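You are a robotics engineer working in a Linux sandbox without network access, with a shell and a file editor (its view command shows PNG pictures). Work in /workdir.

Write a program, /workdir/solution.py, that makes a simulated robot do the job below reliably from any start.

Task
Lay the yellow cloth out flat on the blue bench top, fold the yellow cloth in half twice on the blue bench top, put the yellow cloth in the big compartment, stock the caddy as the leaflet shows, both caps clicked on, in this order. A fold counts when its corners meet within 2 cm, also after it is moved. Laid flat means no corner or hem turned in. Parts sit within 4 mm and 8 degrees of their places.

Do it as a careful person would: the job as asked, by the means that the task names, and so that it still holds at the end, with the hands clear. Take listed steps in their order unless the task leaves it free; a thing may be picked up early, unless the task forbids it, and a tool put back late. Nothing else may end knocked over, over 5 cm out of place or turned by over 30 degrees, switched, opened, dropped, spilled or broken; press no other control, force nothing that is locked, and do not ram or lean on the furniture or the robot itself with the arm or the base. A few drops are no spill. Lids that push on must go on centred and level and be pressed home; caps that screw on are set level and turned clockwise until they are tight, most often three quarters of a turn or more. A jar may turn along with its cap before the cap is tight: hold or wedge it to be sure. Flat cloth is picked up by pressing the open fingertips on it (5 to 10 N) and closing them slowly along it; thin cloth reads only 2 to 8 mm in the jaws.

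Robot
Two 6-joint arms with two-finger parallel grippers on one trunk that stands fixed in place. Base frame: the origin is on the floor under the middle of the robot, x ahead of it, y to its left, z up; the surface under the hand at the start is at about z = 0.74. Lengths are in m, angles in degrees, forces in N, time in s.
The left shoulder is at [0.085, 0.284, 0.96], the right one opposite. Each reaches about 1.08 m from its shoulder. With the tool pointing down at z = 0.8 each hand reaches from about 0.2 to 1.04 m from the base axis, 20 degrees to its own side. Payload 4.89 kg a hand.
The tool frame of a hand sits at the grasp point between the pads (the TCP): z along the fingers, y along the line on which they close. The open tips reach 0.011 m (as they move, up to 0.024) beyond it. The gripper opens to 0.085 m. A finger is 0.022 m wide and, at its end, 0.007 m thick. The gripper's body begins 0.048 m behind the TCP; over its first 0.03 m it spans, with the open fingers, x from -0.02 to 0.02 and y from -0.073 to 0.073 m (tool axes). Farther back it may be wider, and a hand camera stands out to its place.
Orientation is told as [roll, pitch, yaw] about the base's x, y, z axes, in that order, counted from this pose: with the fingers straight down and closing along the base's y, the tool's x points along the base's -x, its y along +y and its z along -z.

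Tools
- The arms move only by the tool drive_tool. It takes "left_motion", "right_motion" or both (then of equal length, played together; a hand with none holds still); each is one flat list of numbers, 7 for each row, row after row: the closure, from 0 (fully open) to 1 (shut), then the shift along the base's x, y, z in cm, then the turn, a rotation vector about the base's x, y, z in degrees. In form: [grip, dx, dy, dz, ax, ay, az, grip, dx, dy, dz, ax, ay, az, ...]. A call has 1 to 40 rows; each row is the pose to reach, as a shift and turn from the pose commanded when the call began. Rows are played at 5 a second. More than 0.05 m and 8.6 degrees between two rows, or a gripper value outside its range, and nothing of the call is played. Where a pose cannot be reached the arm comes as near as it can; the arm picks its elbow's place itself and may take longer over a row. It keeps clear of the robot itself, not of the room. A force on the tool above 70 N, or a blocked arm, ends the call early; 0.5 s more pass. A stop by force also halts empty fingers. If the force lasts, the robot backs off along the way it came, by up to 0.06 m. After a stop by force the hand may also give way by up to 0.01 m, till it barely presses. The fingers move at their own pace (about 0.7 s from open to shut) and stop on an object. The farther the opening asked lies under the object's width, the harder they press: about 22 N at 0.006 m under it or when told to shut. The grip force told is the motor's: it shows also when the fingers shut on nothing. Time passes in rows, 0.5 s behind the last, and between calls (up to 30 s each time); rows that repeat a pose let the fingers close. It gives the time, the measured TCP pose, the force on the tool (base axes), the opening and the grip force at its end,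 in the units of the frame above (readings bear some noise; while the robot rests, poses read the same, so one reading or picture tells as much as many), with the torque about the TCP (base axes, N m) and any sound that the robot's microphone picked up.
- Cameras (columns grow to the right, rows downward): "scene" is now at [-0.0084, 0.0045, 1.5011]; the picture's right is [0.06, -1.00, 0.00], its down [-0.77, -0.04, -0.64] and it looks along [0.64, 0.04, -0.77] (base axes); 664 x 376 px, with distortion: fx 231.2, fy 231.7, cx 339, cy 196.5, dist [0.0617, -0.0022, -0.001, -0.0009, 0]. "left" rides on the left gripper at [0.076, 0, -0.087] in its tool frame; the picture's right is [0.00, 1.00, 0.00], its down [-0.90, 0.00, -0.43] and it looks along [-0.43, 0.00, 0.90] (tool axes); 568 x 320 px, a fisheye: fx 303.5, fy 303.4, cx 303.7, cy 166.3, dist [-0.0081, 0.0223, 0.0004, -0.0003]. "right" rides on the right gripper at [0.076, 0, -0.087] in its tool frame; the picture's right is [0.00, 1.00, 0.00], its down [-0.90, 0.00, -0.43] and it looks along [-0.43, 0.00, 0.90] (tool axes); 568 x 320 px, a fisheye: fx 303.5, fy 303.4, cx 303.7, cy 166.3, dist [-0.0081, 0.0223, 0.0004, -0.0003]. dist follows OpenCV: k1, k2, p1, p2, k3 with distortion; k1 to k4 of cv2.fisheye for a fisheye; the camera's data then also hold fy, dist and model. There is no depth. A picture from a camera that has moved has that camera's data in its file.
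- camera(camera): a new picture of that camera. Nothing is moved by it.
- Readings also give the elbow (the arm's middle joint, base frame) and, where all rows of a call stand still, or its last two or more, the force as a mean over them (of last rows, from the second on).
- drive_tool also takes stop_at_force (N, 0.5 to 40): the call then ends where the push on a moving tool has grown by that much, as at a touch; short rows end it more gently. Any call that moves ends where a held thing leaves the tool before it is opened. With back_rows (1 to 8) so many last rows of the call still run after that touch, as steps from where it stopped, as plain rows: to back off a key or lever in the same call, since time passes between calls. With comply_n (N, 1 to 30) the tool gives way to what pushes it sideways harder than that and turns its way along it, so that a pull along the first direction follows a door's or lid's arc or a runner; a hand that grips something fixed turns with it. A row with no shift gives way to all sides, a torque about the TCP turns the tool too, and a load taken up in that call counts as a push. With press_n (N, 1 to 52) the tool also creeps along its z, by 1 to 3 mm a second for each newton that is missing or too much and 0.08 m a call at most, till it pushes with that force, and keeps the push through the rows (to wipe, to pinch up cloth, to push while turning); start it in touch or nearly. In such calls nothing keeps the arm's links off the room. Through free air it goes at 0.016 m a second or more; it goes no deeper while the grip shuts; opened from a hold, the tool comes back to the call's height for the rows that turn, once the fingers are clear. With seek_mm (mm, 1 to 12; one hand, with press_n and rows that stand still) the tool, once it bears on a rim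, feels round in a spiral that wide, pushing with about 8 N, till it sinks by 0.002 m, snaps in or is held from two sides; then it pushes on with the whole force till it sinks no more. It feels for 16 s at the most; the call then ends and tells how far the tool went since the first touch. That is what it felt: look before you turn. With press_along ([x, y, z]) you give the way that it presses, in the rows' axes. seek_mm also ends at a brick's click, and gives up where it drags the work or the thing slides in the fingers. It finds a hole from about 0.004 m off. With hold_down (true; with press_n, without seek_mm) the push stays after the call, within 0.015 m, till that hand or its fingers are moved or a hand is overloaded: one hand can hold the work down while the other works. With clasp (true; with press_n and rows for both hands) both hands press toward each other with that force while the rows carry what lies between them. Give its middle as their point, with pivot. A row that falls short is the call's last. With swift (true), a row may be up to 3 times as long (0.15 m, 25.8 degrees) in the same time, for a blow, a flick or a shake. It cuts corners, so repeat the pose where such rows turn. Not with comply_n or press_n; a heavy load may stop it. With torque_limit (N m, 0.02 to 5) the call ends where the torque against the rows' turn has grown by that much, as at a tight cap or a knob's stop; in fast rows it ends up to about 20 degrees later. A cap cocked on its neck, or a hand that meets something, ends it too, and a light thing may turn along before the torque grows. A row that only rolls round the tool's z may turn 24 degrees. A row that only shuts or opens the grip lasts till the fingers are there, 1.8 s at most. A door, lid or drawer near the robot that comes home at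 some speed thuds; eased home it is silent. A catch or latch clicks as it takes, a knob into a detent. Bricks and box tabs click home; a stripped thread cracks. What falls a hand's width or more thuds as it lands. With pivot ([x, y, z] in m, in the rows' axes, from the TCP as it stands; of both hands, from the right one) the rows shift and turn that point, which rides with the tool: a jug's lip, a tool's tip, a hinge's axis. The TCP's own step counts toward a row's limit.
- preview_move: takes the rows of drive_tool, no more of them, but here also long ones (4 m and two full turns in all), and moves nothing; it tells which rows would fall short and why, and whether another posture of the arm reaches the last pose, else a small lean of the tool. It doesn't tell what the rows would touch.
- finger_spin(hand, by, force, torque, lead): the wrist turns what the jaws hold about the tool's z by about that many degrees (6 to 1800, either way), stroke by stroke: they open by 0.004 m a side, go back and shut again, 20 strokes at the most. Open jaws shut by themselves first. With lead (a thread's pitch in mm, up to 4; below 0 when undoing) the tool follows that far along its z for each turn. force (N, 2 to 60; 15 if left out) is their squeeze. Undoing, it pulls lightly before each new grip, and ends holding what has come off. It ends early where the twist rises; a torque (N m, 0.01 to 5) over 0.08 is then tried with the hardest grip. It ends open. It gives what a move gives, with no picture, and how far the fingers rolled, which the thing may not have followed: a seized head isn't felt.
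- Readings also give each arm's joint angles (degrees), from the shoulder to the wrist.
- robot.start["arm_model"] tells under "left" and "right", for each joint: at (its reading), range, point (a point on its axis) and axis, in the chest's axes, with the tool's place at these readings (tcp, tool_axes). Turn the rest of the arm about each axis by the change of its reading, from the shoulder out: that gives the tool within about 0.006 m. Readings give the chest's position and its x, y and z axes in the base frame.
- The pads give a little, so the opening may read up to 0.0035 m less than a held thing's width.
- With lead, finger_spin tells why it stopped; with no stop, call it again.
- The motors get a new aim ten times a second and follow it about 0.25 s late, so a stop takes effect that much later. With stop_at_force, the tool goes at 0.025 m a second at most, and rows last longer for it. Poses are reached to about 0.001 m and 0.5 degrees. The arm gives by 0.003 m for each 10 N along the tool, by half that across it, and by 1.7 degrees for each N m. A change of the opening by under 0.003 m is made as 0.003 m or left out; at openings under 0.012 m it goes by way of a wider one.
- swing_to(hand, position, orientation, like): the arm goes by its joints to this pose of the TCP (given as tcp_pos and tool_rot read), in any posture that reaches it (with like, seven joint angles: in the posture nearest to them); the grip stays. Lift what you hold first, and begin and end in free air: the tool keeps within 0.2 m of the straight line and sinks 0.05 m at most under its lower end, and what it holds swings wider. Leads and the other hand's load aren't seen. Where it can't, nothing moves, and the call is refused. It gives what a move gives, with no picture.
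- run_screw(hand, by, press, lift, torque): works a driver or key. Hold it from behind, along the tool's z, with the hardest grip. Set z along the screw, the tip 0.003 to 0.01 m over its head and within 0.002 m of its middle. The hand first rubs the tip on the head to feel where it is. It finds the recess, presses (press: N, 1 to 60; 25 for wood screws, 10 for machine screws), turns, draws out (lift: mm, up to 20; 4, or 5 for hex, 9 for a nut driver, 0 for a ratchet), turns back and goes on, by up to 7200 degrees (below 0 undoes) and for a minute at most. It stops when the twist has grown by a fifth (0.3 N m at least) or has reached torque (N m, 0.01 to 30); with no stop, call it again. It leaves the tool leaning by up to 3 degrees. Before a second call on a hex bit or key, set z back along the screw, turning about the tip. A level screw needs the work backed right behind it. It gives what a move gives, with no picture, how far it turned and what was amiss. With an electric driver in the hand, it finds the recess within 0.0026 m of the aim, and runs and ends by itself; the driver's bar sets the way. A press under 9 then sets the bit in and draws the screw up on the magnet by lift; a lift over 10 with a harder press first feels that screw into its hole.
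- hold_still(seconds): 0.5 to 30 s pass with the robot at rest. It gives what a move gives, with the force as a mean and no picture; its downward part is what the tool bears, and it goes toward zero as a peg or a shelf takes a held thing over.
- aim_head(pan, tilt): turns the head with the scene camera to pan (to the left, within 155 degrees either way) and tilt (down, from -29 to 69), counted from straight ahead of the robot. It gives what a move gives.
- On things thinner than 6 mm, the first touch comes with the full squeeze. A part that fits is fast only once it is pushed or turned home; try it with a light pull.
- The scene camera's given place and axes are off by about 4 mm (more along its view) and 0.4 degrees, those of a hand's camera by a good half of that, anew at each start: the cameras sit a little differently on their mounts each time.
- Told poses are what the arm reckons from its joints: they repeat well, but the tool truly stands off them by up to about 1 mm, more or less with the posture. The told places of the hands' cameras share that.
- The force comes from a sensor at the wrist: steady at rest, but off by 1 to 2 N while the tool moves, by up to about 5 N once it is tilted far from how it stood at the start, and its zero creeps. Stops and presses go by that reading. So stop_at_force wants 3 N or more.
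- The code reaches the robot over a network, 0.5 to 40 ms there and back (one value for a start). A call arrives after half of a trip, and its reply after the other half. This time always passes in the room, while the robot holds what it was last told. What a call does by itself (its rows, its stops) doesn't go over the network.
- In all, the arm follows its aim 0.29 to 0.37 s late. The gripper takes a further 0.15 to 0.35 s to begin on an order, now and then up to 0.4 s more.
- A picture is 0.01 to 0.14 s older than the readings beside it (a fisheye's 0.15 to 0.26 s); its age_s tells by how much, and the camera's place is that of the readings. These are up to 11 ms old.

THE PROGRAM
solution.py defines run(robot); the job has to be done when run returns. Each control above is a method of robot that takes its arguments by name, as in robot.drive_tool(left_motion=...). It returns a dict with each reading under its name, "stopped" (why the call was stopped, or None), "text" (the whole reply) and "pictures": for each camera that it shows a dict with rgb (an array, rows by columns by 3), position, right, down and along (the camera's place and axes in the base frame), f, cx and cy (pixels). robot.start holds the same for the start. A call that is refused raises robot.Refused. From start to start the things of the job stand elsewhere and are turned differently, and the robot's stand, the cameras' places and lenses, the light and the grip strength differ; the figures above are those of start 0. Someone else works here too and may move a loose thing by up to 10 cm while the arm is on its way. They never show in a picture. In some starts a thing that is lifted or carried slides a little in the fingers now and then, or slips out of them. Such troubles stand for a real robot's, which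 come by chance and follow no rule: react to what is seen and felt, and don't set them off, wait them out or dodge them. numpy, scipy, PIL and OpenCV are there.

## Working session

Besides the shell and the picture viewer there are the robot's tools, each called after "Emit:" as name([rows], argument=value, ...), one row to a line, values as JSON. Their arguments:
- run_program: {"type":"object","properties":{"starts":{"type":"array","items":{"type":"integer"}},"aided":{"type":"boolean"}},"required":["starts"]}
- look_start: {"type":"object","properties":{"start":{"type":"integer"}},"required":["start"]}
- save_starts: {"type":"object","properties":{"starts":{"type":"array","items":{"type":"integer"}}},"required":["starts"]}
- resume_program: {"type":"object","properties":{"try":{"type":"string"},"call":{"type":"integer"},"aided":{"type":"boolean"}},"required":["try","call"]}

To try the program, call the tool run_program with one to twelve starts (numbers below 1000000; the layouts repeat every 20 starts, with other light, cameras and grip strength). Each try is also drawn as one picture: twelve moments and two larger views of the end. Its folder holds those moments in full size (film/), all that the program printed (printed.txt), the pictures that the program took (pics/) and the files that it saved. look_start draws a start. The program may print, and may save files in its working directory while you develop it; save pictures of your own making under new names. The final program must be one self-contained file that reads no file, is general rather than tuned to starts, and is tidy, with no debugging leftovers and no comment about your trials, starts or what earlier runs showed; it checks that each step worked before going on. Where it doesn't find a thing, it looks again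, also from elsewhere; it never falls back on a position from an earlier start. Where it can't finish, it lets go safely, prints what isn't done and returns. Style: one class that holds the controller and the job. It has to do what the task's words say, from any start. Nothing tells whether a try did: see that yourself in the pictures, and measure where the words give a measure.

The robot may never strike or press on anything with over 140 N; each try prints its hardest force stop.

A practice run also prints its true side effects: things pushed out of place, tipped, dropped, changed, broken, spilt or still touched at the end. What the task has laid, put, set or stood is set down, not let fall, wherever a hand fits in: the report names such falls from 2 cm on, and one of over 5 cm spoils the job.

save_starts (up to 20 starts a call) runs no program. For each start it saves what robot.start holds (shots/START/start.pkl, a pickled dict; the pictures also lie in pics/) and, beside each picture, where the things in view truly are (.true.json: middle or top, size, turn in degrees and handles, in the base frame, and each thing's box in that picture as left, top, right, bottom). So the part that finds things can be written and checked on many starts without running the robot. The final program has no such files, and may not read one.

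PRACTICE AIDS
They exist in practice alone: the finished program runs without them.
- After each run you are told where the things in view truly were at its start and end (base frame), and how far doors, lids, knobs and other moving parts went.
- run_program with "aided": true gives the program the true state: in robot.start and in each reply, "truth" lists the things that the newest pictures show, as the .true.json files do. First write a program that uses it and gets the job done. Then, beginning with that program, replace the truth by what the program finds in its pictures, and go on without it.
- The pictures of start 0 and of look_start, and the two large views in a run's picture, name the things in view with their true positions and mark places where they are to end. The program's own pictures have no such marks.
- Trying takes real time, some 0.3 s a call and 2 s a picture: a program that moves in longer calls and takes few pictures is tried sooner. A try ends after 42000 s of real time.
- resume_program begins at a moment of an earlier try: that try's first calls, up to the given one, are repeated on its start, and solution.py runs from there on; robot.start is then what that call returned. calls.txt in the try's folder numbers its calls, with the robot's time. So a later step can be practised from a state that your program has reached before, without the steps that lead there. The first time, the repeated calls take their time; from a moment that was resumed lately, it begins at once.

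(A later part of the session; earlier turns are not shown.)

```bash
cd /workdir; cat src/40_motion.py src/50_cloth.py
```

```text
class CaddyJob:
    """The controller of both arms and the job that they do."""

    def __init__(self, robot):
        self.robot = robot
        self.reading = robot.start
        self.pos, self.rot = {}, {}
        self.grip = {hand: closure(self.gap(hand)) if self.gap(hand) > 0.01 else 1.0 for hand in HANDS}
        for hand in HANDS:
            self.adopt_measured_pose(hand)
        self.clicks = 0
        self.trim = {hand: np.zeros(6) for hand in HANDS}
        self.white = None
        self.caddy = self.tray = None
        self.parts, self.stocked = {}, set()
        self.free_grid = make_grid((0.7, 0.0), (0.55, 0.8), 0.004)
        self.free = np.zeros(self.free_grid.shape, bool)
        self.zone = self.cloth_at = None

    # ------------------------------------------------------------ readings

    def gap(self, hand):
        return self.reading[hand + "_finger_gap"]

    def force(self, hand):
        return np.array(self.reading[hand + "_wrist_force"], float)

    def measured(self, hand):
        return (np.array(self.reading[hand + "_tcp_pos"], float),
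                Rotation.from_euler("xyz", self.reading[hand + "_tool_rot"], degrees=True))

    def adopt_measured_pose(self, hand):
        """Take the commanded pose from the readings, allowing for how the arm gives under a push."""
        pos, self.rot[hand] = self.measured(hand)
        force, fingers = self.force(hand), self.rot[hand].apply(-UP)
        give = 0.00015 * (force + fingers * (force @ fingers))
        self.pos[hand] = pos - give if np.linalg.norm(force) > 2.5 else pos

    def look(self, camera):
        view = make_view(self.robot.camera(camera=camera)["pictures"][camera])
        if camera in HANDS:
            view = trimmed(view, self.trim[camera])
            view.valid = np.float32(~finger_shadow(view, *self.measured(camera), self.gap(camera)))
        if self.zone is None:
            top = cv2.GaussianBlur(from_above(view, self.free_grid), (0, 0), 0.6)
            self.free |= is_bench(top) | grown(cloth_mask(top, self.free_grid.step), 2)
        return view

    # ------------------------------------------------------------ moving

    def drive(self, rows, **options):
        """Play rows of (closure, position, rotation) for one or both hands; tells if all were played."""
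        count = max(map(len, rows.values()))
        for first in range(0, count, 40):
            motions = {}
            for hand, poses in rows.items():
                poses = (poses + poses[-1:] * count)[first:min(first + 40, count)]
                motions[hand + "_motion"] = [
                    float(number) for grip, pos, rot in poses
                    for number in (grip, *(100 * (pos - self.pos[hand])),
                                   *(rot * self.rot[hand].inv()).as_rotvec(degrees=True))]
                self.grip[hand], self.pos[hand], self.rot[hand] = poses[-1]
            self.reading = self.robot.drive_tool(**motions, **options)
            self.clicks += any(sound in str(self.reading.get("heard")) for sound in ("snap", "click"))
            cut_short = bool(self.reading["stopped"])
            for hand in rows:
                pos, rot = self.measured(hand)
                off, turned = dist(pos, self.pos[hand]), math.degrees((rot * self.rot[hand].inv()).magnitude())
                loaded = np.linalg.norm(self.force(hand)) > 2.5
                cut_short |= "press_n" not in options and (off > 0.008 + 0.01 * loaded or turned > 4)
                cut_short |= "approached as far as" in self.reading["text"]
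                if cut_short or "press_n" in options or (not loaded and (off > 0.0015 or turned > 0.8)):
                    self.adopt_measured_pose(hand)
            if cut_short:
                for hand in rows:
                    self.adopt_measured_pose(hand)
                return False
        return True

    def rows_through(self, stations, step=0.04):
        """Rows that lead the hands together through stations, each {hand: (position, rotation, closure)}."""
        now = {hand: (self.pos[hand], self.rot[hand], self.grip[hand]) for hand in set().union(*stations)}
        rows = {hand: [] for hand in now}
        for station in stations:
            goal = {hand: tuple(old if new is None else new
                                for old, new in itertools.zip_longest(now[hand], station.get(hand, ())))
                    for hand in now}
            turn = {hand: (goal[hand][1] * now[hand][1].inv()).as_rotvec(degrees=True) for hand in now}
            count = max(math.ceil(max(dist(goal[hand][0], now[hand][0]) / step, np.linalg.norm(turn[hand]) / 8, 0.5))
                        for hand in now)
            for hand, share in itertools.product(now, np.arange(1, count + 1) / count):
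                rows[hand].append((goal[hand][2], now[hand][0] + share * (goal[hand][0] - now[hand][0]),
                                   Rotation.from_rotvec(share * turn[hand], degrees=True) * now[hand][1]))
            now = goal
        return rows

    def follow(self, *stations, step=0.04, **options):
        """Lead the hands through stations; tells if they got to the last one."""
        return self.drive(self.rows_through(stations, step), **options)

    def move(self, hand, pos=None, rot=None, grip=None, **options):
        return self.follow({hand: (pos, rot, grip)}, **options)

    def press(self, hands, force, rows, **options):
        """Push straight down with a force for so many rows."""
        return self.drive({hand: [(self.grip[hand], self.pos[hand], self.rot[hand])] * rows for hand in hands},
                          press_n=force, press_along=[0, 0, -1], **options)

    def travel(self, goals, height):
        """Take the hands up to a safe height, across and down to {hand: (position, rotation, closure)}."""
        stations = [{} for _ in range(4)]
        for hand, (pos, rot, *grip) in goals.items():
            ends = [(xyz(p, max(p[2], height)), r) for p, r in ((self.pos[hand], self.rot[hand]), (pos, rot))]
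            yaws = [wrap(yaw_of(r) - arm_heading(hand, p)) + arm_heading(hand, p) for p, r in ends]
            leans = [(yawed(-yaw) * r).as_rotvec() for yaw, (_, r) in zip(yaws, ends)]
            for station, share in zip(stations, np.linspace(0, 1, 4)):
                place, yaw, lean = ((1 - share) * a + share * b for a, b in ((ends[0][0], ends[1][0]), yaws, leans))
                turn = within_reach(hand, place, yawed(yaw) * Rotation.from_rotvec(lean))
                station[hand] = (place, turn, *grip) if share else (place, turn)
        return self.follow(*stations, goals, goals)

    # ------------------------------------------------------------ looking at the cloth

    def spot_cloth(self, view):
        """The cloth's middle and breadth, roughly, in one picture."""
        mask = cloth_mask(from_above(view, self.free_grid, BENCH_Z + 0.005), self.free_grid.step)
        if mask.sum() * self.free_grid.step ** 2 < 0.003:
            return None
        points = self.free_grid.xy[mask]
        return (points.min(0) + points.max(0)) / 2, float(np.ptp(points, axis=0).max())

    def search_cloth(self):
        """Look for the cloth with the head, then with each hand."""
        self.travel({hand: (xyz((0.42, 0.55 * SIDE[hand]), 1.05), yawed(0), 0.0) for hand in HANDS}, 0.95)
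        found = self.spot_cloth(self.look("scene"))
        for hand, x in itertools.product(HANDS[::-1], (0.45, 0.7)):
            found = found or self.spot_cloth(self.view_from(hand, np.array([x, 0.25 * SIDE[hand]]), 0.4))
        return found

    def view_cloth(self, aside):
        """A picture from straight above, a little to one side, with the left hand out of the way."""
        centre, breadth = self.cloth_at
        height = float(np.clip(1.6 * breadth, 0.33, 0.5))
        rot = leaned(yawed(-90), way(90), CAMERA_TILT)
        pos = xyz(centre + height * np.array([aside, -0.21]), BENCH_Z + height) - rot.apply(CAMERA_AT)
        goals = {"right": (pos, within_reach("right", pos, rot), 0.0)}
        if self.pos["left"][1] < centre[1] + 0.35:
            goals["left"] = np.array([0.45, centre[1] + 0.45, 1.05]), yawed(0), 0.0
        self.travel(goals, 0.9)
        return self.look("right")

    def survey_cloth(self):
        """The cloth as two pictures show it; looks again from elsewhere if it isn't where it was left."""
        for _ in range(4):
            self.cloth_at = self.cloth_at or self.search_cloth()
            if self.cloth_at is None:
                return None
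            first, (centre, breadth) = self.view_cloth(-0.16), self.cloth_at
            self.cloth_at = self.spot_cloth(first)
            if self.cloth_at and abs(self.cloth_at[0][1] - centre[1]) + (self.cloth_at[1] - breadth) / 2 < 0.045:
                cloth = see_cloth([first, self.view_cloth(0.16)], self.cloth_at[0])
                if cloth:
                    return cloth
        return None

    def choose_zone(self):
        """The middle of a free piece of bench to lay the cloth on, with room beyond it to draw the cloth along."""
        grid = self.free_grid
        self.free = ndimage.binary_closing(self.free, iterations=3)
        for pose in self.parts.values():
            self.free &= np.linalg.norm(grid.xy - pose[0][:2], axis=-1) > 0.04
        for margin in np.arange(0.09, -0.1, -0.01):
            ahead, aside = CLOTH + 0.09 + 2 * min(margin, 0.06), CLOTH + 2 * margin
            fits = ndimage.minimum_filter(self.free, (round(ahead / grid.step), round(aside / grid.step)), mode="constant")
            fits &= np.linalg.norm(grid.xy - ARM_BASE["right"][:2], axis=-1) < 0.8
            if fits.any():
                places = grid.xy[fits] - [0.045, 0]
                self.zone = places[np.argmin(np.linalg.norm(places - [0.0, 0.0], axis=1))]
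                return True
        return False

    # ------------------------------------------------------------ handling the cloth

    def tip_of(self, hand):
        return self.pos[hand] - TIP * self.rot[hand].apply(UP)

    def has_cloth(self, hand):
        return self.grip[hand] == 1.0 and self.gap(hand) > 0.0007

    def pinch_turns(self, grasps, turn=0.0):
        """For {hand: (spot, closing direction, opening)}, rotations that keep the hands clear, also after a turn."""
        obstacles, choices = self.obstacles(), {}
        for hand, (spot, closing, opening) in grasps.items():
            tip, choices[hand] = xyz(spot, self.floor_at(spot) + 0.004), []
            near = obstacles[np.linalg.norm(obstacles[:, :2] - spot, axis=1) < 0.25]
            for flip, pitch in itertools.product((-90, 90), (0, -10, 10, -20, 20)):
                upright = yawed(heading(closing) + flip) * pitched(pitch)
                pos, rot = tips_at(hand, tip, upright)
                wrist = wrap(heading(closing) + flip - arm_heading(hand, pos))
                cost = abs(pitch) / 40 + math.degrees((rot * upright.inv()).magnitude()) / 8 + abs(wrist) / 1000
                if max(abs(wrist), abs(wrist + turn)) < 150 and (
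                        len(near) == 0 or hand_clearance(near, pos, rot, opening) > 0.006):
                    choices[hand].append((cost, pos, rot, opening))
        best = (3.0, None)
        for chosen in itertools.product(*choices.values()):
            cost = sum(choice[0] for choice in chosen)
            if len(chosen) == 2 and cost < best[0]:
                room = min(hand_clearance(hand_points(*a[1:], 4), *b[1:]) for a, b in (chosen, chosen[::-1]))
                cost += 40 * max(0.05 - room, 0) + 3 * (room < 0.015)
            if cost < best[0]:
                best = cost, {hand: choice[2] for hand, choice in zip(grasps, chosen)}
        return best[1]

    def pinch(self, grasps, rots, force=7, unmoved=None):
        """Press the open hands on the cloth and shut them; with a survey given, only if the cloth still lies so."""
        def station(hands, up, opening=True):
            tips = {hand: xyz(grasps[hand][0], self.floor_at(grasps[hand][0]) + up) for hand in hands}
            return {hand: (tips[hand] + TIP * rots[hand].apply(UP), rots[hand], closure(grasps[hand][2]) if opening else None)
                    for hand in hands}

        if not self.travel(station(grasps, 0.05), 0.9):
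            return False
        empty = list(grasps)
        for attempt in range(2):
            self.follow(station(empty, 0.015), step=0.02)
            if not self.follow(station(empty, 0.004), step=0.005):
                break
            if unmoved and not attempt and any(has_moved(unmoved, self.look(hand), grasps[hand][0]) for hand in empty):
                break
            self.drive({hand: [(grip, self.pos[hand], self.rot[hand]) for grip in (self.grip[hand],) * 2 + (1.0, 1.0)]
                        for hand in empty}, press_n=force + 2 * attempt, press_along=[0, 0, -1])
            self.follow(station(empty, 0.025, opening=False), step=0.012)
            empty = [hand for hand in grasps if not self.has_cloth(hand)]
            if not empty:
                return True
            self.follow(station(empty, 0.025))
        self.follow(station(grasps, 0.01, opening=False), step=0.012)
        self.let_go(grasps)
        return False

    def let_go(self, hands, opening=0.04):
        self.follow({hand: (None, None, closure(opening)) for hand in hands})
        self.follow({hand: (self.pos[hand] + 0.06 * UP,) for hand in hands}, step=0.02)

    def carry(self, *stations, step=0.03):
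        """Follow stations with the cloth; if a hand loses it on the way, go on with the other."""
        for station in [None] + [stations[-1]] * 2:
            if self.follow(*(stations if station is None else [station]), step=step):
                return True
            if max(np.linalg.norm(self.force(hand)) for hand in stations[0]) > 15:
                break
        return False

    def swing_cloth(self, middle, line, height):
        """Lift the held cloth and take both hands, as one, to a middle, with the left toward a heading."""
        tips, rots = {hand: self.tip_of(hand) for hand in HANDS}, dict(self.rot)
        start = (tips["left"] + tips["right"]) / 2
        turn = wrap(line - heading(tips["left"] - tips["right"]))
        stations = []
        for share in np.linspace(0, 1, 5):
            z = min(height, start[2] + 0.13 + 1.5 * share * (height - start[2]))
            centre, rot = xyz(start + share * (xyz(middle, 0) - start), z), yawed(share * turn)
            stations.append({hand: tips_at(hand, centre + xyz(rot.apply(tips[hand] - start), 0), rot * rots[hand])
                             for hand in HANDS})
        return self.carry(*stations), {hand: yawed(turn) * rots[hand] for hand in HANDS}

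    def pull_taut(self):
        """Draw the hands apart till the cloth between them is straight."""
        line = unit(self.tip_of("left") - self.tip_of("right"))
        more = line * (0.37 - dist(self.tip_of("left"), self.tip_of("right"))) / 2
        self.follow({hand: (self.pos[hand] + SIDE[hand] * more,) for hand in HANDS}, step=0.005, stop_at_force=3)
        tension = max((self.force("right") - self.force("left")) @ line / 2, 0)
        self.follow({hand: (self.pos[hand] - SIDE[hand] * line * (0.001 + 0.0005 * tension),) for hand in HANDS})

    def lay_down(self, ends, rots, forward, hang, slide, floor=BENCH_Z):
        """Lower the hanging cloth while drawing it forward, so that it trails flat behind the hands."""
        path = ((hang + slide, hang + 0.03), (hang + slide, hang + 0.004), (hang - 0.008, hang - 0.02),
                (0.45 * hang, 0.42 * hang), (0.015, 0.015), (0, 0.009))
        stations = [{hand: tips_at(hand, xyz(end - back * forward, floor + up), rots[hand]) for hand, end in ends.items()}
                    for back, up in path]
        return self.carry(stations[0]) and self.carry(*stations[1:], step=0.02)

    def pair_ends(self, middle, line):
        half = way(line) * dist(self.tip_of("left")[:2], self.tip_of("right")[:2]) / 2
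        return {hand: middle + SIDE[hand] * half for hand in HANDS}

    # ------------------------------------------------------------ laying the cloth flat

    def point_grasp(self, cloth, corner):
        """A pinch across a pointed place, as near its tip as both fingers find cloth."""
        closing = across(corner.inward)
        for depth in np.arange(0.016, 0.045, 0.002):
            spot = corner.at + depth * corner.inward
            if read_map(cloth.grid, cloth.mask, [spot + 0.024 * closing, spot - 0.024 * closing]).min() > 0.5:
                return spot, closing, 0.045
        return corner.at + 0.028 * corner.inward, closing, 0.06

    def choose_pair(self, cloth, tried):
        """The two places to hold for spreading the cloth: grasps, rotations, and whether they are a whole hem's ends."""
        pairs = []
        for a, b in itertools.permutations(cloth.corners, 2):
            apart, hem = dist(a.at, b.at), runs_along(cloth, a.at, b.at)
            if apart > 0.14 and (a.at - b.at) @ [-0.18, 1] > 0:
                worth = (a.odds + 0.06) * (b.odds + 0.06) * (1 + 2 * hem ** 2) * min(apart, 0.24)
                worth *= (0.05 if apart > 1.05 * CLOTH else 1) * (1 + 0.3 * unit(a.at - b.at)[1])
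                worth *= 0.4 ** sum(dist(corner.at, spot) < 0.03 for corner in (a, b) for spot in tried)
                pairs.append((worth, a, b, hem > 0.9 and abs(apart / CLOTH - 0.98) < 0.05 and min(a.odds, b.odds) > 0.15))
        for _, a, b, whole in sorted(pairs, key=lambda pair: -pair[0])[:8]:
            line = unit(a.at - b.at)
            inward = across(line) * np.sign(across(line) @ (cloth.centre - a.at))
            grasps = {hand: (corner.at - SIDE[hand] * 0.014 * line + 0.015 * inward, inward, 0.04) if whole
                      else self.point_grasp(cloth, corner) for hand, corner in zip(HANDS, (a, b))}
            on_bench = read_map(self.free_grid, self.free, [spot for spot, _, _ in grasps.values()]).min() > 0.5
            rots = on_bench and self.pinch_turns(grasps, wrap(90 - heading(line)))
            if rots:
                return grasps, rots, whole
        return None

    def iron_hem(self, forward):
        """Stroke out the hem that the hands have just let go of."""
        starts = {hand: xyz(self.tip_of(hand)[:2] + 0.008 * forward, BENCH_Z) for hand in HANDS}
        rots = dict(self.rot)
        self.follow(*({hand: (*tips_at(hand, starts[hand] + up * UP, rots[hand]), 1.0) for hand in HANDS}
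                      for up in (0.04, 0.03, 0.004)), step=0.012)
        stroke = {hand: xyz(forward + [0, 0.1 * SIDE[hand]], 0) for hand in HANDS}
        self.drive({hand: [(1.0, self.pos[hand] + length * stroke[hand], self.rot[hand])
                           for length in (0, 0, 0, 0, 0.01, 0.02, 0.03, 0.042)] for hand in HANDS},
                   press_n=4, press_along=[0, 0, -1])
        self.follow({hand: (self.pos[hand] + 0.06 * UP,) for hand in HANDS}, step=0.02)

    def spread_out(self, whole):
        """Hang the pinched cloth between the hands and lay it on the free piece of bench."""
        forward = way(180)
        hang, slide = (CLOTH - 0.03, 0.05) if whole else (CLOTH + 0.03, 0.08)
        end = self.zone + forward * (CLOTH / 2 - 0.035)
        lifted, rots = self.swing_cloth(end - forward * (hang + slide), 90, BENCH_Z + hang + 0.03)
        if lifted and not whole and all(map(self.has_cloth, HANDS)):
            self.pull_taut()
        laid = lifted and self.lay_down(self.pair_ends(end, 90), rots, forward, hang, slide)
        self.let_go(HANDS, 0.045)
        if laid and whole:
            self.iron_hem(forward)
        self.cloth_at = self.zone, CLOTH + 0.03

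    def shake_out(self, cloth, tried):
        """Lift the cloth by one place with one hand and draw it out on the free piece of bench."""
        corners = sorted(cloth.corners, key=lambda corner: sum(dist(corner.at, spot) < 0.04 for spot in tried) - corner.odds)
        for corner in corners:
            hand = "right" if corner.at[1] < self.zone[1] + 0.3 else "left"
            grasps = {hand: self.point_grasp(cloth, corner)}
            rots = self.pinch_turns(grasps)
            if rots:
                break
        else:
            return
        tried.append(corner.at)
        if self.pinch(grasps, rots):
            self.carry({hand: tips_at(hand, xyz(self.tip_of(hand), BENCH_Z + 0.46), rots[hand])})
            self.lay_down({hand: self.zone - [0.13, 0]}, rots, way(180), 0.4, 0.02)
            self.let_go([hand])
            self.cloth_at = self.zone + [0.05, 0], 0.4
            tried.clear()

    def lay_flat(self):
        """Spread the cloth again and again till it lies flat; gives its survey."""
        tried, widest, stalls = [], 0.0, 0
        for attempt in range(16):
            cloth = self.survey_cloth()
            if cloth is None or (self.zone is None and not self.choose_zone()):
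                return None
            if unevenness(cloth) < 1 + 0.1 * max(attempt - 6, 0):
                return cloth
            stalls = 0 if cloth.spread > min(widest + 0.06, 0.8) else stalls + 1
            widest = max(widest, cloth.spread)
            plan = self.choose_pair(cloth, tried) if stalls < 3 else None
            if plan is None:
                self.shake_out(cloth, tried)
                widest, stalls = 0.0, 0
            elif self.pinch(*plan[:2]):
                self.spread_out(plan[2])
                tried.clear()
            else:
                tried += [spot for spot, _, _ in plan[0].values()]
        return None

    # ------------------------------------------------------------ folding and stowing the cloth

    def fold(self, cloth, side, line, forward, end, opening, force):
        """Lift the cloth by the middles of a side and the one opposite, and lay it down so that it folds between them."""
        corners = np.roll(cloth.quad.corners, -side, 0)
        middles = sorted([corners[:2].mean(0), corners[2:].mean(0)], key=lambda spot: -spot @ way(line))
        inward = unit(middles[1] - middles[0])
        turn = wrap(line - heading(-inward))
        ahead = way(heading(forward) - turn)
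        grasps = {}
        for hand, middle in zip(HANDS, middles):
            along, aside = seen_from(np.r_[middle, heading(SIDE[hand] * inward)], cloth.edge).T
            hem = np.median(along[(np.abs(aside) < 0.025) & (np.abs(along) < 0.03)])
            grasps[hand] = middle + SIDE[hand] * inward * (hem + 0.015) - 0.0025 * ahead, ahead, opening
        rots = self.pinch_turns(grasps, turn)
        if not rots or not self.pinch(grasps, rots, force, unmoved=cloth):
            return False
        lifted, rots = self.swing_cloth(end - 0.18 * forward, line, BENCH_Z + 0.16)
        laid = lifted and self.lay_down(self.pair_ends(end, line), rots, forward, 0.13, 0.05)
        self.let_go(HANDS, 0.03)
        self.cloth_at = end - 0.07 * forward, CLOTH
        return laid

    def fold_once(self, cloth):
        sides = np.roll(cloth.quad.corners, -1, 0) - cloth.quad.corners
        return self.fold(cloth, np.argmax(np.abs(sides[:, 1])), 180, way(90), self.zone + [0.0, 0.07], 0.04, 7)

    def fold_again(self, cloth):
        return self.fold(cloth, np.argmax(cloth.quad.sides), 90, way(0), self.zone + [0.1, 0.02], 0.045, 9)

    def stow(self, cloth):
        """Take the folded cloth by its last crease and lay it into the big compartment."""
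        corners = cloth.quad.corners
        crease = np.argmax((np.roll(corners, -1, 0) - corners)[:, 1] / cloth.quad.sides)
        right, left = corners[crease], corners[(crease + 1) % 4]
        line, grasps = unit(left - right), {}
        for hand, corner in zip(HANDS, (left, right)):
            spot = corner - SIDE[hand] * 0.017 * line
            out, aside = seen_from(np.r_[spot, heading(line) - 90], cloth.edge).T
            grasps[hand] = spot - across(line) * (out[np.abs(aside) < 0.011].max() - 0.016), across(line), 0.044
        forward = self.far_side()
        rots = self.pinch_turns(grasps, wrap(heading(forward) + 90 - heading(line)))
        if not rots or not self.pinch(grasps, rots, 9, unmoved=cloth):
            return False
        end, line = placed(self.caddy, COMPARTMENT_AT) + 0.058 * forward, heading(forward) + 90
        lifted, rots = self.swing_cloth(cloth.centre, line, 1.03)
        if not (lifted and all(map(self.has_cloth, HANDS))):
            end, forward = self.zone, way(line - 90)
        ends = self.pair_ends(end, line)
        rots["right"] = within_reach("right", xyz(ends["right"], 0.85), rots["right"], way(line))
        self.carry({hand: tips_at(hand, xyz(ends[hand] - 0.14 * forward, 1.03), rots[hand]) for hand in HANDS})
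        laid = self.lay_down(ends, rots, forward, 0.12, 0.023, CADDY_FLOOR)
        self.let_go(HANDS, 0.022)
        self.cloth_at = end - 0.06 * forward, 0.2
        return laid
```

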